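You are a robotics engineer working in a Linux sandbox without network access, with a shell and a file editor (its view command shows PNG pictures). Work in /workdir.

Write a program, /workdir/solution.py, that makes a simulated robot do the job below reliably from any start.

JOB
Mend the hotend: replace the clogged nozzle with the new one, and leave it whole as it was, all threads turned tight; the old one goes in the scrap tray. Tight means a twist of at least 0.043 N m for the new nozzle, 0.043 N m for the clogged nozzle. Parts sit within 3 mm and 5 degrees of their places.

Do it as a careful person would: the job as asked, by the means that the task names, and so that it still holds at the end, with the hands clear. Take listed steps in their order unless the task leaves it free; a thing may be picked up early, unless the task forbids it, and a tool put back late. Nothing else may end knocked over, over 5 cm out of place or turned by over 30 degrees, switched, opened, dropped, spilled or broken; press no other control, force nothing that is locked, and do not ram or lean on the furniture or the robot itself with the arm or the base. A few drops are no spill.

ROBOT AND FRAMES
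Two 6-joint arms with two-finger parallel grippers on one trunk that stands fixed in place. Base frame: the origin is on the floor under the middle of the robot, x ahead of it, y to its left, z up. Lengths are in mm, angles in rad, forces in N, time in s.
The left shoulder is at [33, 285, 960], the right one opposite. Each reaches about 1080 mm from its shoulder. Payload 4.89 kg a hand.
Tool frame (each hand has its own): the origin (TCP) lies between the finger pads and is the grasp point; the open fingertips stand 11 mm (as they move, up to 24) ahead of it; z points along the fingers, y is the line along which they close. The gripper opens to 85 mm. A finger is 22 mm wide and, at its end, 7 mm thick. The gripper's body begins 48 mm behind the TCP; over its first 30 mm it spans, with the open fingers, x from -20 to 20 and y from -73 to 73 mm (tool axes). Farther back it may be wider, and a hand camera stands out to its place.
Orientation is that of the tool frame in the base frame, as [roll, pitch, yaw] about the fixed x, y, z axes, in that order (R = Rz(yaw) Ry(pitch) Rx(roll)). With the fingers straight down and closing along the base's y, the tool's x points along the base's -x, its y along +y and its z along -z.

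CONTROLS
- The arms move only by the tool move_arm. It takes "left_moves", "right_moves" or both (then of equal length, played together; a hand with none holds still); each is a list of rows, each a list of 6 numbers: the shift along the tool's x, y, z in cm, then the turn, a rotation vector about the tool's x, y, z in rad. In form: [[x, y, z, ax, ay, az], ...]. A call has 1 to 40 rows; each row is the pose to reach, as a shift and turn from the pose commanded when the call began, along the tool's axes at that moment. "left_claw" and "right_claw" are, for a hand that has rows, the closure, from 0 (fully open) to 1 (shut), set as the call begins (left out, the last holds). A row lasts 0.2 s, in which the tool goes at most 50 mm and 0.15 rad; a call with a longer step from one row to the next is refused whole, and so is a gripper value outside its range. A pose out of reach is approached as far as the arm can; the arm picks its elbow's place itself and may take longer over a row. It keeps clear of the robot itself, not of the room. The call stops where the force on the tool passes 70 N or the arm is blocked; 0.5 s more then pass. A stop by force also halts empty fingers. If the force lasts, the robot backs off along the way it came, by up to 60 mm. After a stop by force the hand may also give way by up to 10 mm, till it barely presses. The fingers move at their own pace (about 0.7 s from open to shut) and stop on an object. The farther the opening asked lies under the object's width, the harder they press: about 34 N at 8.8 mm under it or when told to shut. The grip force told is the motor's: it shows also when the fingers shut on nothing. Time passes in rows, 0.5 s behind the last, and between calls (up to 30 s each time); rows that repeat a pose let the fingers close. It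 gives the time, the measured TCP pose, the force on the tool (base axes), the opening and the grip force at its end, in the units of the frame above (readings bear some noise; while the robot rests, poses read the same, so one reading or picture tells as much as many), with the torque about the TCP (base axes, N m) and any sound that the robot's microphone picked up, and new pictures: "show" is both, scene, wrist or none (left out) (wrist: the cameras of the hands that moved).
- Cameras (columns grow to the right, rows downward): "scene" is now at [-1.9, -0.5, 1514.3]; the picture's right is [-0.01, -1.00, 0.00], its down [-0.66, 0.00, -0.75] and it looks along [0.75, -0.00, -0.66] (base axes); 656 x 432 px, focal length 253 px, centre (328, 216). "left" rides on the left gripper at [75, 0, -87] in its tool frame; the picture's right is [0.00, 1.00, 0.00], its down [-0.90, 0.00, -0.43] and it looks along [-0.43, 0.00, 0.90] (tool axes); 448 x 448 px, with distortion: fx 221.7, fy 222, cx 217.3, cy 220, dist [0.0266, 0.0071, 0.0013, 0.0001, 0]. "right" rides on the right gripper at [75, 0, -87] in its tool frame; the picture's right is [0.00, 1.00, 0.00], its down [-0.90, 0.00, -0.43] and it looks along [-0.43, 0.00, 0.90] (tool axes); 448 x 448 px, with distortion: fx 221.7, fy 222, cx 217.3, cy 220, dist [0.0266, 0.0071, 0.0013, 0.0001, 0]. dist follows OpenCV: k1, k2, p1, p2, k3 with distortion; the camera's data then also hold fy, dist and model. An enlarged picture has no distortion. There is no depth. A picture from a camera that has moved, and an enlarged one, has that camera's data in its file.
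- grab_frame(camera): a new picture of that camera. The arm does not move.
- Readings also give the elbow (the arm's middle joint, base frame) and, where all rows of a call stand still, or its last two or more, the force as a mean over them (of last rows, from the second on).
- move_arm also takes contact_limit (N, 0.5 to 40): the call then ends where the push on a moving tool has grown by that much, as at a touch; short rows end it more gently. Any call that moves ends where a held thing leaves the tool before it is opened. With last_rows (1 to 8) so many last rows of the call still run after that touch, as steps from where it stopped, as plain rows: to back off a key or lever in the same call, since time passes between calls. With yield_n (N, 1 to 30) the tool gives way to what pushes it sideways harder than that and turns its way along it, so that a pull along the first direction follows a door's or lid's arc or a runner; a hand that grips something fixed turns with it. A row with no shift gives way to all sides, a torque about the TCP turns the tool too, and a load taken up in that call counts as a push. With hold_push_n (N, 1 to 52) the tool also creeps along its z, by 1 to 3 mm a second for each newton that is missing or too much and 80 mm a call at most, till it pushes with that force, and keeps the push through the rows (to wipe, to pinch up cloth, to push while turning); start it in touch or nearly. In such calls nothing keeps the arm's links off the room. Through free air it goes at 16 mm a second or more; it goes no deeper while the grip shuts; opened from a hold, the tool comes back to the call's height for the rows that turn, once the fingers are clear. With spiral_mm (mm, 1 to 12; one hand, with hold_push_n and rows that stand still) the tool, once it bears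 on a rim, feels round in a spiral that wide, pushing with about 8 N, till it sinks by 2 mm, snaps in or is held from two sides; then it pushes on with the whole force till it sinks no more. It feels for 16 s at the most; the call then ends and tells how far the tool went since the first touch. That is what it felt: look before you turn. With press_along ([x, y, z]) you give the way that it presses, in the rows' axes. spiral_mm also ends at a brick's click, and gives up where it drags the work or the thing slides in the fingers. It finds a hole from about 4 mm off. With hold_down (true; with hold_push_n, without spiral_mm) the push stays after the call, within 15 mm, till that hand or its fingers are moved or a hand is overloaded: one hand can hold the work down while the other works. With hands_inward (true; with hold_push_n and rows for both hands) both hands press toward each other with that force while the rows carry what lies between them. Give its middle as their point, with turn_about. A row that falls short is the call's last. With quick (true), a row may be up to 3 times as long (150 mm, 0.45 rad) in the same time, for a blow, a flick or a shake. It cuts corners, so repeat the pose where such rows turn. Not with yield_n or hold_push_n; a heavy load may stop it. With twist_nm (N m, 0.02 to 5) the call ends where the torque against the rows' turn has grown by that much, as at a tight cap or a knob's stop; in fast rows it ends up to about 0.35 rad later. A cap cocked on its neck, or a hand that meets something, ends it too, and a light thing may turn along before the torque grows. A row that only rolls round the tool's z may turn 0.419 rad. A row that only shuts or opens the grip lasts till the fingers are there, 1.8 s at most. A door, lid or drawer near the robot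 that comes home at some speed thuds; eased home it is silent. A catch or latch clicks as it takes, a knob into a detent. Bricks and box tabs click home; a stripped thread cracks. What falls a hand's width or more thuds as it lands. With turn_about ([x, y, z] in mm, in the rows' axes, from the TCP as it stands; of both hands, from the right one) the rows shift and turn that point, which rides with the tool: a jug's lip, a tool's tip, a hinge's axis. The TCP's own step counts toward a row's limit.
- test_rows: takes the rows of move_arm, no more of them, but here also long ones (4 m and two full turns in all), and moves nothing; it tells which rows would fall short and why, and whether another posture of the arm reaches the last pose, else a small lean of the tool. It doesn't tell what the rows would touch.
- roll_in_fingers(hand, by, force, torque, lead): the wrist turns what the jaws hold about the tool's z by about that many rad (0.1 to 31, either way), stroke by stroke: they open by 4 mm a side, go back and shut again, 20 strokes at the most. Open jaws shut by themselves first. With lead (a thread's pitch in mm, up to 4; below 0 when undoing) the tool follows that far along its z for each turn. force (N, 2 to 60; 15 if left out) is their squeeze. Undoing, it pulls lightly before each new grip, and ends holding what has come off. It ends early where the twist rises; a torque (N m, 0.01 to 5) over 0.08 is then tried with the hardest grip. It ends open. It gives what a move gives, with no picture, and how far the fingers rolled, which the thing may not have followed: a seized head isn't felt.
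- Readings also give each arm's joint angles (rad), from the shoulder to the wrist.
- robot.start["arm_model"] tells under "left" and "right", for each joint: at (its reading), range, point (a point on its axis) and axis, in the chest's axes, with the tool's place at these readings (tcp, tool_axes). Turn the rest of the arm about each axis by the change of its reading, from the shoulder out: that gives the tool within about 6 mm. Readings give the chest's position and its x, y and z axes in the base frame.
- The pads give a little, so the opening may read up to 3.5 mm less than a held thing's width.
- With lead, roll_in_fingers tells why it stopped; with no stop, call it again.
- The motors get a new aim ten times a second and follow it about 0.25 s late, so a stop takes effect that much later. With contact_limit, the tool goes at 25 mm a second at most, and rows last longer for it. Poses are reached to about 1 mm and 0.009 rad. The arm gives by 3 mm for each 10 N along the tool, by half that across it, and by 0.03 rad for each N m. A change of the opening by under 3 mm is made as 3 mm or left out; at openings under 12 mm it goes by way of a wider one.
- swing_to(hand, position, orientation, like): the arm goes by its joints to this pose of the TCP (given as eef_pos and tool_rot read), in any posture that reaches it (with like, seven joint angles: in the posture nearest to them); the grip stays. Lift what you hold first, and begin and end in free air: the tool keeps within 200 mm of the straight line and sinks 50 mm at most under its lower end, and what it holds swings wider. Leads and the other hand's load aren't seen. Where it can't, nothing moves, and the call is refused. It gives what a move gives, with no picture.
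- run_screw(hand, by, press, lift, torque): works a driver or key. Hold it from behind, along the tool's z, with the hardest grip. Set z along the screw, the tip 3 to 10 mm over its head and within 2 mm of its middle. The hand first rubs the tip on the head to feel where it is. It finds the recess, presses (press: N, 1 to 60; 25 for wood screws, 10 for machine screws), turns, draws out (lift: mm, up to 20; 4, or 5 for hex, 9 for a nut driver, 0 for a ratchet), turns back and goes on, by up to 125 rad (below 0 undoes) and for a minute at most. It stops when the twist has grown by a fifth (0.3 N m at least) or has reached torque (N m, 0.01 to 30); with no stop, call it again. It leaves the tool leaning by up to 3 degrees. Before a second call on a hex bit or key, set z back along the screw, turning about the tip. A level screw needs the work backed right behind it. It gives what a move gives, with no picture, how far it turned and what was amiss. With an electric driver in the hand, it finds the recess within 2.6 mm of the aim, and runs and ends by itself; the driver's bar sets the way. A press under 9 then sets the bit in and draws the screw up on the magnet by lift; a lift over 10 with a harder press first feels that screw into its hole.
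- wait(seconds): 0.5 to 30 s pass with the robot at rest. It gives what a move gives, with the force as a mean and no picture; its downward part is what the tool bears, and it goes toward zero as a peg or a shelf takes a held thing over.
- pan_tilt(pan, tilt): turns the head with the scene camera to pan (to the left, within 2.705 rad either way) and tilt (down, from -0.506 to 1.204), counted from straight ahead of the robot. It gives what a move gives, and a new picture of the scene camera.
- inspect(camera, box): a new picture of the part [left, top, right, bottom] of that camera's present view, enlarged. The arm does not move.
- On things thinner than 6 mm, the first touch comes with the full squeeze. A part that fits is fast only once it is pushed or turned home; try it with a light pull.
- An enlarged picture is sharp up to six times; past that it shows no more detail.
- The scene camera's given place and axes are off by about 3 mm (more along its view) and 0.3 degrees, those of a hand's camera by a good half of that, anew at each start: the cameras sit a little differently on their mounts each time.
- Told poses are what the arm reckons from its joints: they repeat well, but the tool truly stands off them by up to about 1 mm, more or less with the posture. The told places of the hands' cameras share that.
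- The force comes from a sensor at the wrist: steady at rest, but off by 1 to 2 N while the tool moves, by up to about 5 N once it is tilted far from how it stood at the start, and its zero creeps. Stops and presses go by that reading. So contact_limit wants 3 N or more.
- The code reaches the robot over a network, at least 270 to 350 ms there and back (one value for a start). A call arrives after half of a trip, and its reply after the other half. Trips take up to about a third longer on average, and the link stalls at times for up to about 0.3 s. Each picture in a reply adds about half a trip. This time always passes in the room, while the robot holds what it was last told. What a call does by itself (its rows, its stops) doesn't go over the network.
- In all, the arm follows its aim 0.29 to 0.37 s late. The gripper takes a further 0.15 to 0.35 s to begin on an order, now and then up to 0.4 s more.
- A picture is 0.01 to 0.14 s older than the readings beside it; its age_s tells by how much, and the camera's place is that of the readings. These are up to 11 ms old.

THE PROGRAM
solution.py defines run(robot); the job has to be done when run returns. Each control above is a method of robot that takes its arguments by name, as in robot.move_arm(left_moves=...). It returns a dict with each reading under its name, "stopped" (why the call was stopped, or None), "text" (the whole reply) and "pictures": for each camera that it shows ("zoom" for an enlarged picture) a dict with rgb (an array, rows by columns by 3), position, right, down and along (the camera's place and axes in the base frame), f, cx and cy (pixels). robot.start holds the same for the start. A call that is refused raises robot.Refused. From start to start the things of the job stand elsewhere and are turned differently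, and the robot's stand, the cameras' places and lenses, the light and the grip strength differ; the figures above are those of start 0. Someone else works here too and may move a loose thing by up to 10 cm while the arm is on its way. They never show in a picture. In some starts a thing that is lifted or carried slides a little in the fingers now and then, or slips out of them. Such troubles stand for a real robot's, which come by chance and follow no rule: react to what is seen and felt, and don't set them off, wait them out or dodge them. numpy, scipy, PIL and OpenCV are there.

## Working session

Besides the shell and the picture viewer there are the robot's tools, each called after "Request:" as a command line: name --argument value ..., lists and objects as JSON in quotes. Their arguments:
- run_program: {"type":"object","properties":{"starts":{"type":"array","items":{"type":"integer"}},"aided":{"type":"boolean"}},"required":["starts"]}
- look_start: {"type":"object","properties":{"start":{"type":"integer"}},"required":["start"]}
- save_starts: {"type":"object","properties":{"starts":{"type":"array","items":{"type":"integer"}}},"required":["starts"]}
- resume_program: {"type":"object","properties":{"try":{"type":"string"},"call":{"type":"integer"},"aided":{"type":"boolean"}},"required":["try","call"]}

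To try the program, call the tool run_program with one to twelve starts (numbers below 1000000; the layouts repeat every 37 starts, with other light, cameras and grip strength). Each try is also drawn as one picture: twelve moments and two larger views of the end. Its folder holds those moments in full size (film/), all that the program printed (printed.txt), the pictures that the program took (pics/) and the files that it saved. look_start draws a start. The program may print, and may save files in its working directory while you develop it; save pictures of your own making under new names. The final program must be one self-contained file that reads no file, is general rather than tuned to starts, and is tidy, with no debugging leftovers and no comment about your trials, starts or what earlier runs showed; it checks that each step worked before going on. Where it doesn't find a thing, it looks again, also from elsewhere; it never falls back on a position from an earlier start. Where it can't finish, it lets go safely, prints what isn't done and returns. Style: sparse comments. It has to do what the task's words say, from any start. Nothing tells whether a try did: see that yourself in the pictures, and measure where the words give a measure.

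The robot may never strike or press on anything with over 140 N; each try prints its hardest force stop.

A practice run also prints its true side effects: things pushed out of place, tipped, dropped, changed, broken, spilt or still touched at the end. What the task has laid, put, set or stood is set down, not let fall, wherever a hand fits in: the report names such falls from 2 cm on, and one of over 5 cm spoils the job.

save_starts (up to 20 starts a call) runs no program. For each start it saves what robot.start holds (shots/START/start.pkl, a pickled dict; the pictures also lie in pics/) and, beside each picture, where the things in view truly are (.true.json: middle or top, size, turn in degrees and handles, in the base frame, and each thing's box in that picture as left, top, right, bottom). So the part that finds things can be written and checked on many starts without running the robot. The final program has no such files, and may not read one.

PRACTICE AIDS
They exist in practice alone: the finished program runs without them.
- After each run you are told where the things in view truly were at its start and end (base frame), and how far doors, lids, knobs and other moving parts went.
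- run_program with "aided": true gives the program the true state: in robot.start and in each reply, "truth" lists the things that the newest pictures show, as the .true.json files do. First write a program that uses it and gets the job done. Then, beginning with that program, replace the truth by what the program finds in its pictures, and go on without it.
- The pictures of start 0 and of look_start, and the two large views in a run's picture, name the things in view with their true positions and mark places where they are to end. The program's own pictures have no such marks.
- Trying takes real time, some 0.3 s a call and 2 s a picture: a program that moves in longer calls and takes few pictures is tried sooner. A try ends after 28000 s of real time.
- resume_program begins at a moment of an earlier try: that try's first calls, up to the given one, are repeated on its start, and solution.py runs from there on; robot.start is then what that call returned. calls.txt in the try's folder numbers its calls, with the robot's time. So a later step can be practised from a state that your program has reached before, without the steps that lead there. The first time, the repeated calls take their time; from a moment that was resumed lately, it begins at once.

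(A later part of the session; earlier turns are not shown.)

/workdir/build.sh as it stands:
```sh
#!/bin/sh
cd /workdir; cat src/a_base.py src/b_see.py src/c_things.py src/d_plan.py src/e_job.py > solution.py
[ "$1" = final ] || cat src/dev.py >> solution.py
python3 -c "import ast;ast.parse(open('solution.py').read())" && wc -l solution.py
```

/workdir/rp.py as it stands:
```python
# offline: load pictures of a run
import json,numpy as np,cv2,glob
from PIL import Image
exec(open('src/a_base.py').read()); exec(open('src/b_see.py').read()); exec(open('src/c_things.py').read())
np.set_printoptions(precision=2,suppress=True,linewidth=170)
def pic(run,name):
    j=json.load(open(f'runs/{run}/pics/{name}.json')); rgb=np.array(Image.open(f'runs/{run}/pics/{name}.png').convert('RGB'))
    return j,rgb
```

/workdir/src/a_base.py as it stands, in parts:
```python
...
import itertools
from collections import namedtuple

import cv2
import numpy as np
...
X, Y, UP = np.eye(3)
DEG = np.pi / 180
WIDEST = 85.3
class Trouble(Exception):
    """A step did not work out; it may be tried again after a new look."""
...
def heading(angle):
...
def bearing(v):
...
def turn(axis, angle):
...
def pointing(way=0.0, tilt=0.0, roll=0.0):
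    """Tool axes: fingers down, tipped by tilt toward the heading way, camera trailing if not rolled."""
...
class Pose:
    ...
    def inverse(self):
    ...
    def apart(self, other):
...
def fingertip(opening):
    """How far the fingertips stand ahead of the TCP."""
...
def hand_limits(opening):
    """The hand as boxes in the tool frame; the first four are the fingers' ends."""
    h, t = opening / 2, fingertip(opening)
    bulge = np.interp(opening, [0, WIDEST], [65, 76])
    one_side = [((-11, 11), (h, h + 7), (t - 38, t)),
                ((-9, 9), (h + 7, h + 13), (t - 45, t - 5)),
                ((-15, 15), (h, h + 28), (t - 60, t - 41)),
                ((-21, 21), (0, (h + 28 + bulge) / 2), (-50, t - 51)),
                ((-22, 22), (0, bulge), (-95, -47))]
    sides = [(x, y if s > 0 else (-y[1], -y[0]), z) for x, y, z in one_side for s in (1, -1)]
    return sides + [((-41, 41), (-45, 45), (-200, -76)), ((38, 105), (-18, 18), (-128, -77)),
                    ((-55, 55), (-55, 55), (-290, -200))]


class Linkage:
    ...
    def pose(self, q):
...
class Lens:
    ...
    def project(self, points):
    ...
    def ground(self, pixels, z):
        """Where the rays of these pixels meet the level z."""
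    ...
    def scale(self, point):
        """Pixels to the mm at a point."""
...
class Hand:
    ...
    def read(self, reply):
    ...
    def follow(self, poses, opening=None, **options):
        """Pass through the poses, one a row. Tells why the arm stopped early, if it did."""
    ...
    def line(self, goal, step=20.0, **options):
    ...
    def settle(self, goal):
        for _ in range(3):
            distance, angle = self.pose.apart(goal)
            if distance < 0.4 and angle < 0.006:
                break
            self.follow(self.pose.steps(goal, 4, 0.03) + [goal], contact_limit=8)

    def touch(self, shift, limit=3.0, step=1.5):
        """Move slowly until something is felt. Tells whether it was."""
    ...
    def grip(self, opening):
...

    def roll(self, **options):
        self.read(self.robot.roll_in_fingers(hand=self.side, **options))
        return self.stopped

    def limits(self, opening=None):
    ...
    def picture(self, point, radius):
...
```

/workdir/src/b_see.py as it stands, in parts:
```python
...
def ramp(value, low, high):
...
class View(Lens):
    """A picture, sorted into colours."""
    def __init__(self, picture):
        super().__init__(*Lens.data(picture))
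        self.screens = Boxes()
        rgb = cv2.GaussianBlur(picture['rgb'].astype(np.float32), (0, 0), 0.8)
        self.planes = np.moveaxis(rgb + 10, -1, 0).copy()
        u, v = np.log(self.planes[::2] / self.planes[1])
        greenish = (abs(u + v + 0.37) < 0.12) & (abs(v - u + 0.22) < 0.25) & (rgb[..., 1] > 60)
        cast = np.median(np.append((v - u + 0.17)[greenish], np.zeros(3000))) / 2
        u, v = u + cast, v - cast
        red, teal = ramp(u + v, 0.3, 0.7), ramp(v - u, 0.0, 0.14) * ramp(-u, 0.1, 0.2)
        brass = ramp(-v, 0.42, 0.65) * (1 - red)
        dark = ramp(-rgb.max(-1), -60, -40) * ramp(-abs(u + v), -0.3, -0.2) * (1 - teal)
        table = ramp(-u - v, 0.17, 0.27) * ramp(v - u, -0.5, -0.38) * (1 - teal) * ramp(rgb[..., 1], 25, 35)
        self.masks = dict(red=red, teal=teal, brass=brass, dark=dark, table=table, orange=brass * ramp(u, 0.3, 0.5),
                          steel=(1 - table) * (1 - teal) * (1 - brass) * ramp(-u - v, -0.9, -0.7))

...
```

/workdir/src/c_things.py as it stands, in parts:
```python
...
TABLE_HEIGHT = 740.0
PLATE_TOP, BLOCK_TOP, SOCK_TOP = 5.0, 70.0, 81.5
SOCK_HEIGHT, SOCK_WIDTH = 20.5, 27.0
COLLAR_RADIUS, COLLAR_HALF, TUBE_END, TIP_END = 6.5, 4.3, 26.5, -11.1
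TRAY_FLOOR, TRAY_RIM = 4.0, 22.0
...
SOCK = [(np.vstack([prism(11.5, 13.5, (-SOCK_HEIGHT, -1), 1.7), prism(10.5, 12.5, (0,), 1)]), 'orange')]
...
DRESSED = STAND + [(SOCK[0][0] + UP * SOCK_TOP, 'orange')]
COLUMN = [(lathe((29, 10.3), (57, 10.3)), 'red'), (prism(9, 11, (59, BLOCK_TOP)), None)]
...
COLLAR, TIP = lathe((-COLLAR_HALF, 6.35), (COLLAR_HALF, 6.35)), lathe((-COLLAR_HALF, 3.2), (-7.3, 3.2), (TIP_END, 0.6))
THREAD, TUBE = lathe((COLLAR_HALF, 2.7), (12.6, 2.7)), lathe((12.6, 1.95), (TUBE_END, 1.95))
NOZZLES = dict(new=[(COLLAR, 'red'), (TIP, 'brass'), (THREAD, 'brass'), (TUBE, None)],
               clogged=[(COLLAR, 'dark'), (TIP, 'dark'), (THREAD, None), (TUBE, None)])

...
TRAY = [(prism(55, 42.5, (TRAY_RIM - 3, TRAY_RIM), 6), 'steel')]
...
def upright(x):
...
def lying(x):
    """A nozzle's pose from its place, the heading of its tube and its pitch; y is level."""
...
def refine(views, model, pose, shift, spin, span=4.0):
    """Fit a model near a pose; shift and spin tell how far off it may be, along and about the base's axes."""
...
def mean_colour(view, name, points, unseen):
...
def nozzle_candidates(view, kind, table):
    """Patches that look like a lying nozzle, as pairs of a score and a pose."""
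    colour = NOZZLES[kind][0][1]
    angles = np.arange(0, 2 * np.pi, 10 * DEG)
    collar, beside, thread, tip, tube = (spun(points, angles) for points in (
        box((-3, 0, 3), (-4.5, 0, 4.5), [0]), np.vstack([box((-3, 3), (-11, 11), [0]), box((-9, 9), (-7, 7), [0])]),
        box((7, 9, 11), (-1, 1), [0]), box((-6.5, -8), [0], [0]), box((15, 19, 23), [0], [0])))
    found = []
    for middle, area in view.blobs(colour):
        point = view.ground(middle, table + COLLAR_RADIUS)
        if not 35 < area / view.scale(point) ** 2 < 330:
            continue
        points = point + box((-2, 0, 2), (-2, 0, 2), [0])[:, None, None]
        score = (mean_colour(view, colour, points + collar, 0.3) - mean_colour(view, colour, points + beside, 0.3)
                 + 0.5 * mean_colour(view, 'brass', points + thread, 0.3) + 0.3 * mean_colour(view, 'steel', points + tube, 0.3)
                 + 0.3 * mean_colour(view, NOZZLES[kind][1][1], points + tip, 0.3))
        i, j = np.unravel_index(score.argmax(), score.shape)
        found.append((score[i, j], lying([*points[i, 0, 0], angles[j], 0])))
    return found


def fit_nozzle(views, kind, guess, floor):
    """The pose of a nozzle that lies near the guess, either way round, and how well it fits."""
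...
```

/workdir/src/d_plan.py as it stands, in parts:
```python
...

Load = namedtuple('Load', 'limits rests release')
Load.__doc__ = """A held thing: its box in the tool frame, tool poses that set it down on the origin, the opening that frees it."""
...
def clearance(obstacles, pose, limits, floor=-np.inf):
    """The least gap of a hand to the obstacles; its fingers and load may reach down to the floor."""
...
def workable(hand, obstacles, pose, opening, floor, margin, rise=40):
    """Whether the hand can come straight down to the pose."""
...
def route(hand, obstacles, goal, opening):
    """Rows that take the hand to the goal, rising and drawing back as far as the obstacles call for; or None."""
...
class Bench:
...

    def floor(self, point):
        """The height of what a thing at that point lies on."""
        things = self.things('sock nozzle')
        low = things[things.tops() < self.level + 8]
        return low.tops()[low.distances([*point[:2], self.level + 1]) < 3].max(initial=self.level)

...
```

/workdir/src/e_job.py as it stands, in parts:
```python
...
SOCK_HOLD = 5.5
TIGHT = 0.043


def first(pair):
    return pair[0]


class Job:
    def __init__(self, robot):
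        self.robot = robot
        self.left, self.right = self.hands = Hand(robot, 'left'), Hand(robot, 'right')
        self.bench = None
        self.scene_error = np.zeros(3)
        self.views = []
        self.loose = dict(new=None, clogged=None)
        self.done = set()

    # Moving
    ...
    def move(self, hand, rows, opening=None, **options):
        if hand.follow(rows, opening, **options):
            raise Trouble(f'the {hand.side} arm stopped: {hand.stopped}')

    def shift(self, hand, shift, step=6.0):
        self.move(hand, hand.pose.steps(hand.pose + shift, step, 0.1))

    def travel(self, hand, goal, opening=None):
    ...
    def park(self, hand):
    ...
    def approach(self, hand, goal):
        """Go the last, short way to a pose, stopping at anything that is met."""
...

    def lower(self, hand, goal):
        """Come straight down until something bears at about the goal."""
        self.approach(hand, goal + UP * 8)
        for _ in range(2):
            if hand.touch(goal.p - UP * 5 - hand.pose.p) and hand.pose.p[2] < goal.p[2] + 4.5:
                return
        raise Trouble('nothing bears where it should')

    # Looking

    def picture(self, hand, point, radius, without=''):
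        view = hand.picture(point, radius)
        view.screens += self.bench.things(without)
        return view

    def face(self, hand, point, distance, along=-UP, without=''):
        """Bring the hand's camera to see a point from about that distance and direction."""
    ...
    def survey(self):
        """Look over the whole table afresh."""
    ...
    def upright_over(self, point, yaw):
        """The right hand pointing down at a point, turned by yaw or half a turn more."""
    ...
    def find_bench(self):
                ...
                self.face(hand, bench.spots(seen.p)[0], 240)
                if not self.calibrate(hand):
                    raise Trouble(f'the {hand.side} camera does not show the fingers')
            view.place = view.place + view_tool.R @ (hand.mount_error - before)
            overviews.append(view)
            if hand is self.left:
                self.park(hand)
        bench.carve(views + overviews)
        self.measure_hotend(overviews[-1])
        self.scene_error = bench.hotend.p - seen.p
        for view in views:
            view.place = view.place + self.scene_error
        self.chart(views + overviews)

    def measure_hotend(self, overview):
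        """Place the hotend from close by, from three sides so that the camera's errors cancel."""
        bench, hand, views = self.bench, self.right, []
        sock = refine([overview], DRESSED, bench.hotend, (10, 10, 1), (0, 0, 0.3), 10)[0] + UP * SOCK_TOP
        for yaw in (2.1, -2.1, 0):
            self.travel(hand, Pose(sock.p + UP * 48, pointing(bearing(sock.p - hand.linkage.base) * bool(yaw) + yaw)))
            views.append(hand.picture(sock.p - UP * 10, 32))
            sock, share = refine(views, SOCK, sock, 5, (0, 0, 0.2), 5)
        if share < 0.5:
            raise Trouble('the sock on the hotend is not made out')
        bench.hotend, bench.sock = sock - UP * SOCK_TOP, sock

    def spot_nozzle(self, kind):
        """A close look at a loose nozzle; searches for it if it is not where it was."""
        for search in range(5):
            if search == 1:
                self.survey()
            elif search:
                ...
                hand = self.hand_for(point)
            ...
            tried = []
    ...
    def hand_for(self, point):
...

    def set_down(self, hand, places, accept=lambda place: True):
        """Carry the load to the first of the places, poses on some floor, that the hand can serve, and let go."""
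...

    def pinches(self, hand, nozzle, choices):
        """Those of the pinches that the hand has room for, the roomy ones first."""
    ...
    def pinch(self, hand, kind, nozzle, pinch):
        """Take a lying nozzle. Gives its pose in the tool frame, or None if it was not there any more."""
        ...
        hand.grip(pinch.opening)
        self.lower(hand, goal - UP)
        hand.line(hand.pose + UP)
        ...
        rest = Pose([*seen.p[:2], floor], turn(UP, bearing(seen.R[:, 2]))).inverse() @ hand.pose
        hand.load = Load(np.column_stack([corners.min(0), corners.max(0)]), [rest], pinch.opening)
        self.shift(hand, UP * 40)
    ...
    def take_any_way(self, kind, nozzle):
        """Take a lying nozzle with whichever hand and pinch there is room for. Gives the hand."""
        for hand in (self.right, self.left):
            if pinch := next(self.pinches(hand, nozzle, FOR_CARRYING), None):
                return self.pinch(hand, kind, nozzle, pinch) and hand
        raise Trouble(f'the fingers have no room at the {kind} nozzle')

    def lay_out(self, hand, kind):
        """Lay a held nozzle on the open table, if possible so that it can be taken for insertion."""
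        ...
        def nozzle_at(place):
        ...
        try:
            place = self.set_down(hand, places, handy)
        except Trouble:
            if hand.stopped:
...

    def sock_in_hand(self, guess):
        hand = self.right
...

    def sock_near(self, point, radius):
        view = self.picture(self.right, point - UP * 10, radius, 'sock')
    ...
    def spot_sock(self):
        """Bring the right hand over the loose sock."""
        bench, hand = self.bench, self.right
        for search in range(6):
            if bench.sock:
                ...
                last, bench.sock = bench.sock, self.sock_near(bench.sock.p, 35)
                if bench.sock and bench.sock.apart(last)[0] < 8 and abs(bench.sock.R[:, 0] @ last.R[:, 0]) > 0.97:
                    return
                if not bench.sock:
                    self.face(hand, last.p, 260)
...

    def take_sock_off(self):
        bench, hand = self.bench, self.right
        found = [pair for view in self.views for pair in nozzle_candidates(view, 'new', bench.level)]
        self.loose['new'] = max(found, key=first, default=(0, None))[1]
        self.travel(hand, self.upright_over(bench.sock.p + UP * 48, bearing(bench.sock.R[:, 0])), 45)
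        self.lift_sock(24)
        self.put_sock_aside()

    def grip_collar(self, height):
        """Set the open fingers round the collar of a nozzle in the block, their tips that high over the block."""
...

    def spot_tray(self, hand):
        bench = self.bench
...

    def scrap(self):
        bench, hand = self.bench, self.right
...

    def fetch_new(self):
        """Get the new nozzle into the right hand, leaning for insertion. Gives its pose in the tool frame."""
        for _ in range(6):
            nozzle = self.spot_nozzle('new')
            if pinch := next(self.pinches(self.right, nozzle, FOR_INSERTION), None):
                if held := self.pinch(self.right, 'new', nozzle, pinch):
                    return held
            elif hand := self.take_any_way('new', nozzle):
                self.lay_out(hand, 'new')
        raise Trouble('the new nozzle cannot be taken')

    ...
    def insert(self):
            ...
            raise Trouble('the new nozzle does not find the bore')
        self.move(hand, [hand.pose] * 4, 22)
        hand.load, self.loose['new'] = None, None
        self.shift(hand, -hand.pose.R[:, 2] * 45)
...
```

View /tmp/m.png

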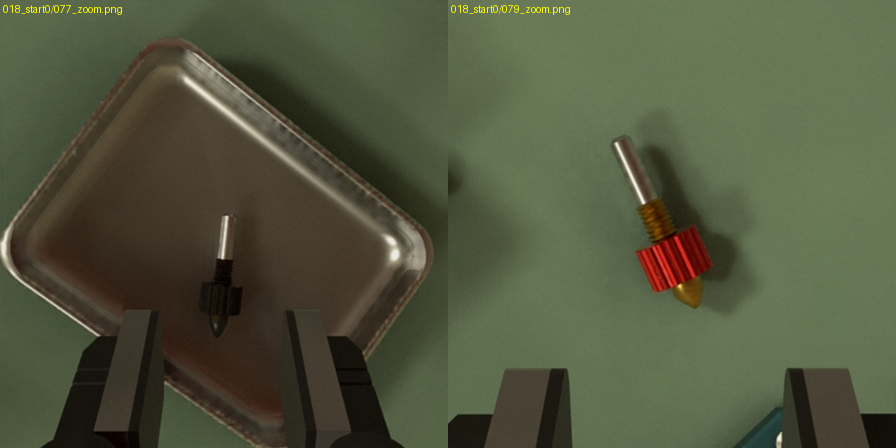

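```bash
cd /workdir && python3 - <<'EOF'
import re
s=open('src/b_see.py').read()
s=s.replace("""        dark = ramp(-rgb.max(-1), -60, -40) * ramp(-abs(u + v), -0.3, -0.2) * (1 - teal)
""","""        light = self.planes.max(0)
        reach = int(np.clip(9 * self.scale(self.ground(self.size / 2, TABLE_HEIGHT)), 3, 70))
        around = cv2.morphologyEx(light, cv2.MORPH_CLOSE, np.ones((2 * reach + 1, 2 * reach + 1), np.uint8))
        dark = ramp(around / light, 1.35, 1.8) * ramp(-light, -75, -55) * (1 - red)
""")
open('src/b_see.py','w').write(s)
s=open('src/c_things.py').read()
s=s.replace("clogged=[(COLLAR, 'dark'), (TIP, 'dark'), (THREAD, None), (TUBE, None)])","clogged=[(COLLAR, 'dark'), (TIP, 'dark'), (THREAD, 'dark'), (TUBE, None)])")
s=s.replace("""    colour = NOZZLES[kind][0][1]
    angles""","""    colour, metal = (name for _, name in NOZZLES[kind][:2])
    angles""")
s=s.replace("""0.5 * mean_colour(view, 'brass', points + thread, 0.3)""","""0.5 * mean_colour(view, metal, points + thread, 0.3)""")
s=s.replace("""mean_colour(view, NOZZLES[kind][1][1], points + tip, 0.3))""","""mean_colour(view, metal, points + tip, 0.3))""")
open('src/c_things.py','w').write(s)
s=open('src/a_base.py').read()
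s=s.replace("((-21, 21), (0, (h + 28 + bulge) / 2), (-50, t - 51)),","((-21, 21), (h, (h + 28 + bulge) / 2), (-50, t - 51)),")
s=s.replace("""        for _ in range(3):
            distance, angle = self.pose.apart(goal)
            if distance < 0.4 and angle < 0.006:""","""        for _ in range(2):
            distance, angle = self.pose.apart(goal)
            if distance < 0.9 and angle < 0.012:""")
open('src/a_base.py','w').write(s)
EOF
cat >> rp.py <<'EOF'
def view(run,name):
    j,rgb=pic(run,name); v=View(dict(j,rgb=rgb)); v.rgb=rgb; return v
def draw(v,model,pose,im=None,col=(0,255,255)):
    if im is None: im=v.rgb.copy()
    for c,_ in model:
        h=cv2.convexHull(v.project(pose@c).astype(np.float32))
        cv2.polylines(im,[(h*16).astype(np.int32)],True,col,1,cv2.LINE_AA,4)
    return im
EOF
python3 - <<'EOF'
import os; os.chdir('/workdir')
from rp import *
ims=[]
for n,fl in (('077_zoom',744),('102_zoom',744)):
    v=view('018_start0',n)
    c=sorted(nozzle_candidates(v,'clogged',fl),key=lambda p:-p[0])
    print([(round(s,2),p.p) for s,p in c[:5]])
    im=v.rgb.copy()
    for s,p in c[:1]:
        p,sh=fit_nozzle([v],'clogged',p,fl); p,sh=fit_nozzle([v],'clogged',p,fl); print(p.p,sh); draw(v,NOZZLES['clogged'],p,im)
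    ims+= [im,np.repeat((v.masks['dark']*255).astype(np.uint8)[...,None],3,2)]
Image.fromarray(np.hstack(ims)).resize((1344,336)).save('/tmp/m.png')
EOF
```

```text
[(np.float64(1.96), array([ 927.51, -166.95,  750.5 ])), (np.float64(1.2), array([ 920.23, -203.47,  750.5 ])), (np.float64(1.03), array([ 957.89, -211.7 ,  750.5 ]))]
[ 928.54 -165.33  750.43] 0.9700598802395209
[(np.float64(1.37), array([692.19, -73.23, 750.5 ])), (np.float64(1.33), array([707.66, -16.26, 750.5 ])), (np.float64(0.7), array([711.09, -42.39, 750.5 ]))]
[702.23 -75.46 750.63] 0.35829713956388787
```

View /tmp/m.png

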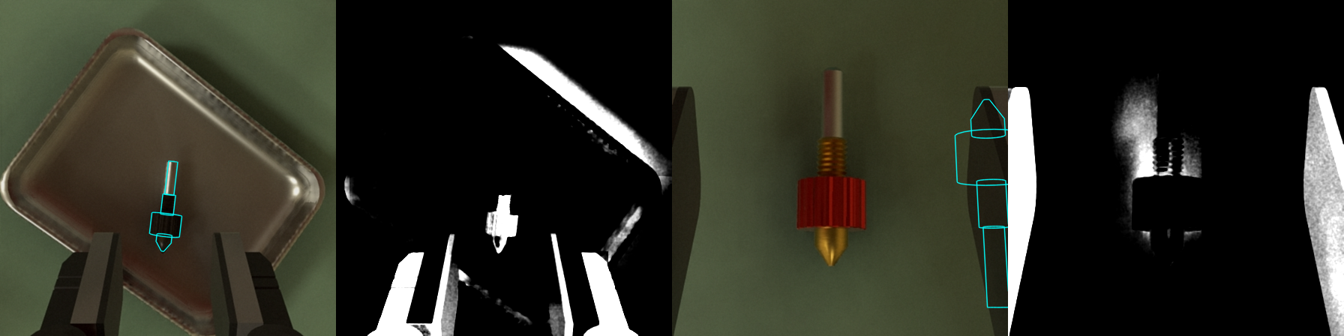

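```bash
cd /workdir && python3 - <<'EOF'
s=open('src/a_base.py').read()
s=s.replace('''    def roll(self, **options):''','''    def holds(self):
        return self.opening > 2.5 and self.squeeze > 1

    def roll(self, **options):''')
open('src/a_base.py','w').write(s)

s=open('src/d_plan.py').read()
s=s.replace("Load = namedtuple('Load', 'limits rests release')","Load = namedtuple('Load', 'name limits rests release')")
open('src/d_plan.py','w').write(s)

s=open('src/e_job.py').read()
def sub(a,b,n=1):
    global s
    assert s.count(a)==n,(s.count(a),a)
    s=s.replace(a,b)
def between(a,b,new):
    global s
    i=s.index(a); j=s.index(b,i) if b else len(s)
    s=s[:i]+new+s[j:]
sub("        self.done = set()\n","")
sub('''            raise Trouble(f'the {hand.side} arm stopped: {hand.stopped}')
''','''            raise Trouble(f'the {hand.side} arm stopped: {hand.stopped}')
        if hand.load and not hand.holds():
            raise Trouble(f'the {hand.side} hand has lost what it held')
''')
between("    def lower(self","    # Looking",'''    def lower(self, hand, goal, slack):
        """Come straight down until something bears, no more than slack over the goal."""
        self.approach(hand, goal + UP * (slack + 3))
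        for _ in range(2):
            if hand.touch(goal.p - UP * 5 - hand.pose.p) and hand.pose.p[2] < goal.p[2] + slack:
                return
        raise Trouble('nothing bears where it should')

    def let_go(self, hand):
        opening, hand.load = hand.load.release, None
        self.move(hand, [hand.pose + UP * 0.5] * 4, opening)

    def holder(self, name):
        return next((hand for hand in self.hands if hand.load and hand.load.name == name), None)

''')
between("    def measure_hotend(self","    def spot_nozzle",'''    def measure_sock(self, sock):
        """Place the sock on the hotend from close by, from three sides so that the camera's errors cancel."""
        hand, views = self.right, []
        for yaw in (2.1, -2.1, 0):
            out = bearing(sock.p - hand.linkage.base) if yaw else 0
            self.travel(hand, Pose(sock.p + UP * 48, pointing(out + yaw)), WIDEST)
            views.append(hand.picture(sock.p - UP * 10, 32))
            sock, share = refine(views, SOCK, sock, 5, (0, 0, 0.2), 5)
        if share < 0.5:
            raise Trouble('the sock on the hotend is not made out')
        return sock

''')
sub('''        self.measure_hotend(overviews[-1])
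''','''        nearer, _ = refine(overviews[-1:], DRESSED, seen, (10, 10, 1), (0, 0, 0.3), 10)
        bench.sock = self.measure_sock(nearer + UP * SOCK_TOP)
        bench.hotend = bench.sock - UP * SOCK_TOP
''')
between("    def set_down(self","    def pinches",'''    def carry(self, hand, places, accept=lambda place: True):
        """Bring the load over the first of the places, poses on some floor, that the hand can serve."""
        obstacles, load = self.obstacles(hand), hand.load
        for margin, place, rest in itertools.product((10, 4), places, load.rests):
            goal = place @ rest
            if (workable(hand, obstacles, goal, load.release, place.p[2], margin) and accept(place)
                    and (rows := route(hand, obstacles, goal + UP * 35, hand.opening))):
                self.move(hand, rows)
                return place, goal
        return None, None

    def set_down(self, hand, goal):
        if not goal:
            raise Trouble('there is no place to put it down')
        self.lower(hand, goal, 10)
        self.let_go(hand)
        self.shift(hand, UP * 45)

''')
sub("self.lower(hand, goal - UP)","self.lower(hand, goal - UP, 4.5)")
sub("hand.load = Load(np.column_stack(","hand.load = Load(kind, np.column_stack(")
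sub("def lay_out(self, hand, kind):","def lay_out(self, hand):")
between("        try:\n            place = self.set_down","    def sock_in_hand",'''        kind, (place, goal) = hand.load.name, self.carry(hand, places, handy)
        if not place:
            place, goal = self.carry(hand, [Pose(spot, turn(UP, a)) for spot in spots for a in np.arange(0, 6.2, 0.35)])
        self.set_down(hand, goal)
        self.loose[kind] = nozzle_at(place)

''')
between("    def sock_in_hand(self","    def sock_near",'''    def sock_in_hand(self):
        """The held sock's pose in the tool frame. It is soft, and as wide as the fingers are open."""
        hand = self.right
        guess = hand.pose @ Pose(UP * SOCK_HOLD, pointing())
        model = [(SOCK[0][0] * [1, min(hand.opening / SOCK_WIDTH, 1), 1], 'orange')]
        pose, share = refine([hand.picture(guess.p - UP * 10, 30)], model, guess, (4, 4, 1), (0.05, 0.05, 0.02), 6)
        if share < 0.5:
            raise Trouble('the sock is askew in the fingers')
        return hand.pose.inverse() @ pose

    def lift_sock(self):
        """Take the sock by its sides and lift it."""
        hand, sock = self.right, self.spot_sock()
        self.approach(hand, self.upright_over(sock.p + UP * SOCK_HOLD, bearing(sock.R[:, 0])))
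        hand.grip(21)
        if not hand.holds() or hand.opening > SOCK_WIDTH + 2:
            raise Trouble('the sock was not taken')
        rest = Pose(UP * (SOCK_HEIGHT + SOCK_HOLD), pointing())
        hand.load = Load('sock', ((-12, 12), (-14, 14), (0, SOCK_HEIGHT + SOCK_HOLD)), [rest], 45)
        self.bench.sock = None
        self.shift(hand, UP * 36, 4)

    def put_sock_aside(self):
        bench, hand = self.bench, self.right
        shun = [pose.p for pose in self.loose.values() if pose]
        spots = bench.spots(bench.hotend.p + (-100, -110, 0), shun)
        place, goal = self.carry(hand, [Pose(spot, np.eye(3)) for spot in spots])
        self.set_down(hand, goal)
        bench.sock = place + UP * SOCK_HEIGHT

    def sock_on_hotend(self):
        """Bring the right hand over the hotend. Gives the pose of the sock there, or None."""
        hand, seat = self.right, self.bench.hotend + UP * SOCK_TOP
        self.travel(hand, self.upright_over(seat.p + UP * 56, bearing(seat.R[:, 0])), 45)
        view = hand.picture(seat.p - UP * 6, 35)
        fits = [refine([view], SOCK, seat + UP * z, (1, 1, 4), 0.05) for z in (0, 5, 10)]
        pose, share = max(fits, key=second)
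        return None if share < 0.6 else seat if pose.apart(seat)[0] < 3 else pose

''')
sub('''        """Bring the right hand over the loose sock."""
        bench, hand = self.bench, self.right
''','''        """Bring the right hand over the sock. Gives its pose."""
        bench, hand = self.bench, self.right
        if not bench.sock or np.linalg.norm((bench.sock.p - bench.hotend.p)[:2]) < 35:
            if sock := self.sock_on_hotend():
                bench.sock = sock
                return sock
            bench.sock = None
''')
sub('''@ last.R[:, 0]) > 0.97:
                    return
''','''@ last.R[:, 0]) > 0.97:
                    return bench.sock
''')
between("    def take_sock_off(self","    def grip_collar",'''    def take_sock_off(self):
        found = [pair for view in self.views for pair in nozzle_candidates(view, 'new', self.bench.level)]
        self.loose['new'] = max(found, key=first, default=(0, None))[1]
        if not self.holder('sock'):
            self.lift_sock()
        self.put_sock_aside()

''')
between("    def grip_collar(self","    def spot_tray",'''    def grip_collar(self, kind, height):
        """Take the collar of the nozzle in the block, the fingertips that high over the block."""
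        hand, hotend = self.right, self.bench.hotend
        goal = self.upright_over(hotend.p + UP * (BLOCK_TOP + height + fingertip(0)), bearing(hotend.R[:, 0]))
        self.travel(hand, goal + UP * 32, 26)
        self.approach(hand, goal)
        width = hand.grip(0)
        if width < 2.5:
            self.bench.seated, self.loose[kind] = False, None
        if not 11 < width < 14.5:
            raise Trouble(f'the {kind} nozzle is not in the block')

    def unscrew(self):
        hand = self.right
        self.grip_collar('clogged', 1.7)
        if not any('come off' in hand.roll(by=-31, force=force, lead=-1) for force in (25, 25, 45, 60)):
            raise Trouble('the clogged nozzle does not come off')
        hand.grip(0)
        rests = []
        for tilt, roll in itertools.product((50, 40, 30, 15), (np.pi, 0)):
            R = pointing(0, tilt * DEG, roll)
            rests.append(Pose(-R[:, 2] * [29, 0, 47.5] + UP * 2 * abs(R[2, 0]), R))
        hand.load = Load('clogged', ((-7, 7), (-7, 7), (8, 48)), rests, 24)
        self.shift(hand, UP * 36, 4)
        self.bench.seated = False

''')
between("    def scrap(self","    def fetch_new",'''    def lay_in_tray(self):
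        bench, hand = self.bench, self.right
        self.spot_tray(hand)
        tray = bench.tray
        out = bearing(tray.p - hand.linkage.base)
        place, goal = self.carry(hand, [Pose(tray @ (x, y, TRAY_FLOOR), turn(UP, out + a * DEG))
                                        for x, y in ((0, 0), (18, 0), (-18, 0), (0, 10), (0, -10))
                                        for a in (20, -20, 0, 45, -45, 75, -75)])
        _, share = refine([self.picture(hand, tray.p, 90, 'tray')], TRAY, tray, (2, 2, 0), (0, 0, 0.03))
        if share < 0.3:
            raise Trouble('the scrap tray is not where it was')
        self.set_down(hand, goal)
        self.loose['clogged'] = lying([*place.p + UP * COLLAR_RADIUS, bearing(place.R[:, 0]), 0])

    def remove_clogged(self):
        bench = self.bench
        if bench.seated and not self.holder('clogged'):
            self.unscrew()
        bench.seated = False
        for _ in range(6):
            if self.left.load:
                self.lay_out(self.left)
            if self.right.load:
                self.lay_in_tray()
            nozzle = self.spot_nozzle('clogged')
            if not bench.in_tray(nozzle.p):
                self.spot_tray(self.hand_for(nozzle.p))
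            if bench.in_tray(nozzle.p):
                return
            self.take_any_way('clogged', nozzle)
        raise Trouble('the clogged nozzle does not get into the tray')

''')
sub('''        for _ in range(6):
            nozzle = self.spot_nozzle('new')
''','''        for _ in range(6):
            if hand := self.holder('new'):
                self.lay_out(hand)
            nozzle = self.spot_nozzle('new')
''')
sub('''            elif hand := self.take_any_way('new', nozzle):
                self.lay_out(hand, 'new')
''','''            else:
                self.take_any_way('new', nozzle)
''')
sub('''room for. Gives the hand."""''','''room for."""''')
sub("return self.pinch(hand, kind, nozzle, pinch) and hand","return self.pinch(hand, kind, nozzle, pinch)")
between("        self.move(hand, [hand.pose] * 4, 22)\n",None,'''        self.let_go(hand)
        bench.seated, self.loose['new'] = True, None
        self.shift(hand, -hand.pose.R[:, 2] * 45)
        self.park(self.left)

    def nozzle_height(self):
        """How far the new nozzle's collar stands over the block."""
        bench, hand = self.bench, self.right
        guess = Pose(bench.hotend.p + UP * (BLOCK_TOP + COLLAR_HALF + 2), pointing())
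        self.face(hand, guess.p, 160, heading(bearing(guess.p - hand.linkage.base)) - UP * 0.7, 'nozzle')
        view = hand.picture(guess.p - UP * 12, 35)
        hotend, _ = refine([view], COLUMN, bench.hotend, 1, 0, 2)
        pose, share = refine([view], NOZZLES['new'][:2], guess + (hotend.p - bench.hotend.p), (0.3, 0.3, 4), 0, 5)
        if share < 0.4:
            raise Trouble('the new nozzle is not seen in the block')
        return pose.p[2] - COLLAR_HALF - hotend.p[2] - BLOCK_TOP

    def tighten(self):
        hand = self.right
        self.grip_collar('new', 5.8)
        if not any('twist' in hand.roll(by=31, force=20, lead=1, torque=0.1) for _ in range(4)):
            raise Trouble('the new nozzle does not come tight')
        hand.grip(0)
        rest = hand.torque[2]
        hand.line(hand.pose @ Pose((0, 0, 0), turn(UP, 0.05)))
        twist = hand.torque[2] - rest
        self.move(hand, [hand.pose] * 3, 26)
        self.shift(hand, UP * 36)
        if twist < TIGHT * 1.5 or self.nozzle_height() > 2:
            raise Trouble('the new nozzle is not home and tight')

    def fit_new(self):
        if not self.bench.seated:
            self.insert()
        self.tighten()

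    def push_sock_on(self, seat):
        hand = self.right
        goal = self.upright_over(seat.p, bearing(seat.R[:, 0]))
        self.travel(hand, goal + UP * (SOCK_HOLD + 42))
        goal = goal - goal.R @ (self.sock_in_hand().p * [1, 0, 1])
        self.approach(hand, goal + UP * 30)
        hand.touch(-UP * 24, step=2)
        for _ in range(3):
            hand.follow([hand.pose] * 12, hold_push_n=25, spiral_mm=4)
            if 'snap' in hand.text or hand.pose.p[2] < goal.p[2] + 2 or not hand.holds():
                break
        self.let_go(hand)
        self.bench.sock = seat
        self.shift(hand, UP * 43)

    def press_sock(self, seat):
        """Press on the sock's top, a fingertip on either side of the nozzle."""
        hand = self.right
        goal = self.upright_over(seat.p + UP * fingertip(12), bearing(seat.R[:, 0]))
        self.travel(hand, goal + UP * 25, 12)
        self.lower(hand, goal, 5)
        hand.follow([hand.pose] * 12, hold_push_n=30)
        self.shift(hand, UP * 30)

    def put_sock_on(self):
        seat = self.bench.hotend + UP * SOCK_TOP
        if not self.holder('sock'):
            self.lift_sock()
        self.push_sock_on(seat)
        for _ in range(3):
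            if self.sock_on_hotend() is None:
                break
            proud = self.measure_sock(seat).p[2] - seat.p[2]
            if proud < 0.6:
                return
            if proud > 4:
                break
            self.press_sock(seat)
        raise Trouble('the sock is not home')

    def recover(self):
        """After a mishap: note what has been lost, and get the hands into free air."""
        bench, reply = self.bench, self.robot.wait(seconds=2)
        for hand in self.hands:
            hand.read(reply)
            if hand.load and not hand.holds():
                x, y, _ = hand.pose @ np.mean(hand.load.limits, axis=1)
                if hand.load.name == 'sock':
                    bench.sock = upright([x, y, bench.level + SOCK_HEIGHT, 0])
                else:
                    self.loose[hand.load.name] = lying([x, y, bench.level + COLLAR_RADIUS, 0, 0])
                hand.load = None
            elif hand.holds() and not hand.load:
                hand.grip(hand.opening + 12)
            if clearance(self.obstacles(hand), hand.pose, hand.limits()) < 20:
                hand.line(hand.pose + UP * 40, step=6, contact_limit=12)

    def attempt(self, step, tries=6):
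        """Tells whether the step worked out in the end."""
        for n in range(tries):
            try:
                if n:
                    self.recover()
                if n in (2, 4) and self.views:
                    self.survey()
                step()
                return True
            except (Trouble, self.robot.Refused) as trouble:
                print(f'{step.__name__}: {trouble}')
        return False

    def free_hands(self):
        for hand in self.hands:
            if hand.load and hand.load.name == 'sock':
                self.put_sock_aside()
            elif hand.load:
                self.lay_out(hand)
            self.park(hand)

    def run(self):
        steps = [(self.find_bench, 'find the hotend'),
                 (self.take_sock_off, 'take the sock off'),
                 (self.remove_clogged, 'unscrew the clogged nozzle and lay it in the scrap tray'),
                 (self.fit_new, 'screw the new nozzle in tight'),
                 (self.put_sock_on, 'put the sock back on')]
        while steps and self.attempt(steps[0][0]):
            del steps[0]
        if steps:
            self.recover()
        self.attempt(self.free_hands)
        print('Not done: ' + '; '.join(what for _, what in steps) if steps else 'The hotend is mended.')


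def run(robot):
    Job(robot).run()
''')
sub('''def first(pair):
    return pair[0]
''','''first, second = itemgetter(0), itemgetter(1)
''')
sub("TIGHT = 0.043\n\n\n","TIGHT = 0.043\n\n")
sub("max(fits, key=second)","max(fits, key=second)")
open('src/e_job.py','w').write(s)

s=open('src/a_base.py').read()
sub("from collections import namedtuple\n","from collections import namedtuple\nfrom operator import itemgetter\n")
open('src/a_base.py','w').write(s)
s=open('src/d_plan.py').read()
sub('''    def floor(self, point):
        """The height of what a thing at that point lies on."""''','''    def in_tray(self, point):
        return bool(self.tray) and all(abs((self.tray.inverse() @ point)[:2]) < (52, 40))

    def floor(self, point):
        """The height of what a thing at that point lies on."""''')
open('src/d_plan.py','w').write(s)
EOF
./build.sh
```

```text
1424 solution.py
```

Request:
run_program --starts '[0,13,1,6]' --aided true

```text
start 0: the program ran to its end; ended at 652 s after 150 calls; force stops 0; side effects: none; picture: runs/019_start0/film.png
truly, at the start (base frame, mm): new nozzle middle [859.0, 36.0, 746.0], turned 73.0 degrees; silicone sock middle [823.0, -52.0, 811.0], turned -90.0 degrees; scrap top [943.0, -156.0, 744.0], turned -92.0 degrees; brown mailer left front ear middle [704.0, -474.0, 741.0], turned to -0.0 degrees (shut 90.0, open 0.0); bearing pack middle [783.0, -302.0, 748.0], turned -6.0 degrees; brown mailer left inner wall middle [784.0, -400.0, 741.0], turned to 0.0 degrees (shut 90.0, open 0.0); brown mailer left wall top middle [784.0, -432.0, 741.0], turned to 0.0 degrees (shut 90.0, open 0.0); brown mailer left outer wall middle [784.0, -464.0, 741.0], turned to -0.0 degrees (shut 90.0, open 0.0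); brown mailer front wall middle [703.0, -582.0, 741.0], turned to 0.0 degrees (shut 90.0, open 0.0)
truly, at the end (base frame, mm): new nozzle middle [823.0, -52.0, 807.0], turned -179.0 degrees; silicone sock middle [823.0, -52.0, 811.0], turned -89.0 degrees; scrap top [943.0, -156.0, 744.0], turned -92.0 degrees; brown mailer front wall middle [703.0, -582.0, 741.0], turned to 0.0 degrees (shut 90.0, open 0.0); brown mailer left front ear middle [704.0, -474.0, 741.0], turned to -0.0 degrees (shut 90.0, open 0.0); brown mailer right front ear middle [704.0, -690.0, 741.0], turned to -0.0 degrees (shut 90.0, open 0.0); brown mailer middle [784.0, -582.0, 741.0], turned -90.0 degrees; brown mailer left outer wall middle [784.0, -464.0, 741.0], turned to -0.0 degrees (shut 90.0, open 0.0); brown mailer right outer wall middle [784.0, -700.0, 741.0], turned to -0.0 degrees (shut 90.0, open 0.0); brown mailer left wall top middle [784.0, -432.0, 741.0], turned to 0.0 degrees (shut 90.0, open 0.0); brown mailer right wall top middle [784.0, -732.0, 741.0], turned to 0.0 degrees (shut 90.0, open 0.0); brown mailer left inner wall middle [784.0, -400.0, 741.0], turned to 0.0 degrees (shut 90.0, open 0.0)
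truly, parts that move: brown mailer left front ear turns from 90 (shut) to 0 (open) degrees: -0 at the start, -0 to -0 on the way, -0 at the end; brown mailer left inner wall turns from 90 (shut) to 0 (open) degrees: 0 at the start, 0 to 0 on the way, 0 at the end; brown mailer left wall top turns from 90 (shut) to 0 (open) degrees: 0 at the start, 0 to 0 on the way, 0 at the end; brown mailer left outer wall turns from 90 (shut) to 0 (open) degrees: -0 at the start, -0 to -0 on the way, -0 at the end; brown mailer front wall turns from 90 (shut) to 0 (open) degrees: 0 at the start, 0 to 0 on the way, 0 at the end; brown mailer right front ear turns from 90 (shut) to 0 (open) degrees: -0 at the start, -0 to -0 on the way, -0 at the end; brown mailer right outer wall turns from 90 (shut) to 0 (open) degrees: -0 at the start, -0 to -0 on the way, -0 at the end; brown mailer right wall top turns from 90 (shut) to 0 (open) degrees: 0 at the start, 0 to 0 on the way, 0 at the end
fit_new: there is no place to look from
fit_new: the new nozzle is not in the block
fit_new: there is no place to look from
The hotend is mended.

start 13: the program ran to its end; ended at 350 s after 86 calls; force stops 0; side effects: none; picture: runs/019_start13/film.png
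truly, at the start (base frame, mm): silicone sock middle [823.0, -52.0, 811.0], turned -90.0 degrees; scrap top [937.0, 81.0, 744.0], turned 156.0 degrees; bearing pack middle [783.0, -302.0, 748.0], turned -6.0 degrees; brown mailer left front ear middle [704.0, -474.0, 741.0], turned to -0.0 degrees (shut 90.0, open 0.0); brown mailer left inner wall middle [784.0, -400.0, 741.0], turned to 0.0 degrees (shut 90.0, open 0.0); brown mailer left wall top middle [784.0, -432.0, 741.0], turned to 0.0 degrees (shut 90.0, open 0.0)
truly, at the end (base frame, mm): new nozzle middle [786.0, -46.0, 747.0], turned -136.0 degrees; silicone sock middle [724.0, -169.0, 750.0], turned -91.0 degrees; scrap top [937.0, 81.0, 744.0], turned 156.0 degrees; brown mailer front wall middle [703.0, -582.0, 741.0], turned to 0.0 degrees (shut 90.0, open 0.0); brown mailer left front ear middle [704.0, -474.0, 741.0], turned to -0.0 degrees (shut 90.0, open 0.0); brown mailer right front ear middle [704.0, -690.0, 741.0], turned to -0.0 degrees (shut 90.0, open 0.0); brown mailer middle [784.0, -582.0, 741.0], turned -90.0 degrees; brown mailer left outer wall middle [784.0, -464.0, 741.0], turned to -0.0 degrees (shut 90.0, open 0.0); brown mailer right outer wall middle [784.0, -700.0, 741.0], turned to -0.0 degrees (shut 90.0, open 0.0); brown mailer left wall top middle [784.0, -432.0, 741.0], turned to 0.0 degrees (shut 90.0, open 0.0); brown mailer right wall top middle [784.0, -732.0, 741.0], turned to 0.0 degrees (shut 90.0, open 0.0); brown mailer left inner wall middle [784.0, -400.0, 741.0], turned to 0.0 degrees (shut 90.0, open 0.0)
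truly, parts that move: brown mailer left front ear turns from 90 (shut) to 0 (open) degrees: -0 at the start, -0 to -0 on the way, -0 at the end; brown mailer left inner wall turns from 90 (shut) to 0 (open) degrees: 0 at the start, 0 to 0 on the way, 0 at the end; brown mailer left wall top turns from 90 (shut) to 0 (open) degrees: 0 at the start, 0 to 0 on the way, 0 at the end; brown mailer front wall turns from 90 (shut) to 0 (open) degrees: 0 at the start, 0 to 0 on the way, 0 at the end; brown mailer right front ear turns from 90 (shut) to 0 (open) degrees: -0 at the start, -0 to -0 on the way, -0 at the end; brown mailer left outer wall turns from 90 (shut) to 0 (open) degrees: -0 at the start, -0 to -0 on the way, -0 at the end; brown mailer right outer wall turns from 90 (shut) to 0 (open) degrees: -0 at the start, -0 to -0 on the way, -0 at the end; brown mailer right wall top turns from 90 (shut) to 0 (open) degrees: 0 at the start, 0 to 0 on the way, 0 at the end
fit_new: the fingers have no room at the new nozzle
fit_new: the fingers have no room at the new nozzle
fit_new: the fingers have no room at the new nozzle
fit_new: the fingers have no room at the new nozzle
fit_new: the fingers have no room at the new nozzle
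fit_new: the fingers have no room at the new nozzle
Not done: screw the new nozzle in tight; put the sock back on

start 1: the program ran to its end; ended at 665 s after 151 calls; force stops 0; side effects: none; picture: runs/019_start1/film.png
truly, at the start (base frame, mm): new nozzle middle [1006.0, 69.0, 746.0], turned 155.0 degrees; silicone sock middle [823.0, -152.0, 811.0], turned -90.0 degrees; scrap top [953.0, -292.0, 744.0], turned -114.0 degrees; bearing pack middle [783.0, -402.0, 748.0], turned -6.0 degrees; brown mailer left front ear middle [704.0, -574.0, 741.0], turned to -0.0 degrees (shut 90.0, open 0.0); brown mailer left inner wall middle [784.0, -500.0, 741.0], turned to 0.0 degrees (shut 90.0, open 0.0); brown mailer left wall top middle [784.0, -532.0, 741.0], turned to 0.0 degrees (shut 90.0, open 0.0); brown mailer left outer wall middle [784.0, -564.0, 741.0], turned to -0.0 degrees (shut 90.0, open 0.0); brown mailer front wall middle [703.0, -682.0, 741.0], turned to 0.0 degrees (shut 90.0, open 0.0); brown mailer left back ear middle [864.0, -574.0, 741.0], turned to 0.0 degrees (shut 90.0, open 0.0); brown mailer middle [784.0, -682.0, 741.0], turned -90.0 degrees
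truly, at the end (base frame, mm): new nozzle middle [823.0, -152.0, 807.0], turned -139.0 degrees; silicone sock middle [723.0, -268.0, 750.0], turned -90.0 degrees; clogged nozzle middle [942.0, -298.0, 751.0], turned 116.0 degrees; scrap top [953.0, -292.0, 744.0], turned -114.0 degrees; brown mailer left front ear middle [704.0, -574.0, 741.0], turned to -0.0 degrees (shut 90.0, open 0.0); brown mailer front wall middle [703.0, -682.0, 741.0], turned to 0.0 degrees (shut 90.0, open 0.0); brown mailer left outer wall middle [784.0, -564.0, 741.0], turned to -0.0 degrees (shut 90.0, open 0.0); brown mailer left inner wall middle [784.0, -500.0, 741.0], turned to 0.0 degrees (shut 90.0, open 0.0); brown mailer right front ear middle [704.0, -790.0, 741.0], turned to -0.0 degrees (shut 90.0, open 0.0); brown mailer middle [784.0, -682.0, 741.0], turned -90.0 degrees; bearing pack middle [783.0, -402.0, 748.0], turned -6.0 degrees
truly, parts that move: brown mailer left front ear turns from 90 (shut) to 0 (open) degrees: -0 at the start, -0 to -0 on the way, -0 at the end; brown mailer left inner wall turns from 90 (shut) to 0 (open) degrees: 0 at the start, 0 to 0 on the way, 0 at the end; brown mailer left wall top turns from 90 (shut) to 0 (open) degrees: 0 at the start, 0 to 0 on the way, 0 at the end; brown mailer left outer wall turns from 90 (shut) to 0 (open) degrees: -0 at the start, -0 to -0 on the way, -0 at the end; brown mailer front wall turns from 90 (shut) to 0 (open) degrees: 0 at the start, 0 to 0 on the way, 0 at the end; brown mailer left back ear turns from 90 (shut) to 0 (open) degrees: 0 at the start, 0 to 0 on the way, 0 at the end; brown mailer right front ear turns from 90 (shut) to 0 (open) degrees: -0 at the start, -0 to -0 on the way, -0 at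 the end; brown mailer left lid wing turns from 90 (shut) to 0 (open) degrees: 0 at the start, 0 to 0 on the way, 0 at the end
fit_new: there is no place to look from
fit_new: the new nozzle does not come tight
fit_new: the new nozzle is not in the block
fit_new: the new nozzle is not in the block
fit_new: the new nozzle is not in the block
fit_new: the new nozzle is not in the block
Not done: screw the new nozzle in tight; put the sock back on

start 6: the program ran to its end; ended at 655 s after 153 calls; force stops 0; side effects: none; picture: runs/019_start6/film.png
truly, at the start (base frame, mm): new nozzle middle [685.0, 110.0, 746.0], turned 99.0 degrees; silicone sock middle [773.0, -102.0, 811.0], turned -90.0 degrees; scrap top [850.0, -148.0, 744.0], turned -103.0 degrees; bearing pack middle [733.0, -352.0, 748.0], turned -6.0 degrees; brown mailer left inner wall middle [734.0, -450.0, 741.0], turned to 0.0 degrees (shut 90.0, open 0.0); brown mailer left front ear middle [654.0, -524.0, 741.0], turned to -0.0 degrees (shut 90.0, open 0.0); brown mailer left wall top middle [734.0, -482.0, 741.0], turned to 0.0 degrees (shut 90.0, open 0.0); brown mailer left outer wall middle [734.0, -514.0, 741.0], turned to -0.0 degrees (shut 90.0, open 0.0); scrap tray middle [850.0, -148.0, 751.0], turned -103.0 degrees; brown mailer left back ear middle [814.0, -524.0, 741.0], turned to 0.0 degrees (shut 90.0, open 0.0); brown mailer front wall middle [653.0, -632.0, 741.0], turned to 0.0 degrees (shut 90.0, open 0.0)
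truly, at the end (base frame, mm): new nozzle middle [773.0, -102.0, 807.0], turned 91.0 degrees; silicone sock middle [674.0, -218.0, 750.0], turned -89.0 degrees; clogged nozzle middle [839.0, -156.0, 751.0], turned 127.0 degrees; scrap top [850.0, -148.0, 744.0], turned -103.0 degrees; brown mailer left front ear middle [654.0, -524.0, 741.0], turned to -0.0 degrees (shut 90.0, open 0.0); brown mailer front wall middle [653.0, -632.0, 741.0], turned to 0.0 degrees (shut 90.0, open 0.0); brown mailer right front ear middle [654.0, -740.0, 741.0], turned to -0.0 degrees (shut 90.0, open 0.0); brown mailer left outer wall middle [734.0, -514.0, 741.0], turned to -0.0 degrees (shut 90.0, open 0.0); brown mailer middle [734.0, -632.0, 741.0], turned -90.0 degrees; brown mailer left wall top middle [734.0, -482.0, 741.0], turned to 0.0 degrees (shut 90.0, open 0.0); brown mailer left inner wall middle [734.0, -450.0, 741.0], turned to 0.0 degrees (shut 90.0, open 0.0); brown mailer right outer wall middle [734.0, -750.0, 741.0], turned to -0.0 degrees (shut 90.0, open 0.0); bearing pack middle [733.0, -352.0, 748.0], turned -6.0 degrees; brown mailer right wall top middle [734.0, -782.0, 741.0], turned to 0.0 degrees (shut 90.0, open 0.0); brown mailer left back ear middle [814.0, -524.0, 741.0], turned to 0.0 degrees (shut 90.0, open 0.0); brown mailer back wall middle [816.0, -632.0, 741.0], turned to -0.0 degrees (shut 90.0, open 0.0)
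truly, parts that move: brown mailer left inner wall turns from 90 (shut) to 0 (open) degrees: 0 at the start, 0 to 0 on the way, 0 at the end; brown mailer left front ear turns from 90 (shut) to 0 (open) degrees: -0 at the start, -0 to -0 on the way, -0 at the end; brown mailer left wall top turns from 90 (shut) to 0 (open) degrees: 0 at the start, 0 to 0 on the way, 0 at the end; brown mailer left outer wall turns from 90 (shut) to 0 (open) degrees: -0 at the start, -0 to -0 on the way, -0 at the end; brown mailer left back ear turns from 90 (shut) to 0 (open) degrees: 0 at the start, 0 to 0 on the way, 0 at the end; brown mailer front wall turns from 90 (shut) to 0 (open) degrees: 0 at the start, 0 to 0 on the way, 0 at the end; brown mailer right front ear turns from 90 (shut) to 0 (open) degrees: -0 at the start, -0 to -0 on the way, -0 at the end; brown mailer right outer wall turns from 90 (shut) to 0 (open) degrees: -0 at the start, -0 to -0 on the way, -0 at the end
fit_new: there is no place to look from
fit_new: there is no place to look from
fit_new: the new nozzle is not in the block
fit_new: the new nozzle is not in the block
fit_new: there is no place to look from
fit_new: there is no place to look from
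Not done: screw the new nozzle in tight; put the sock back on
```

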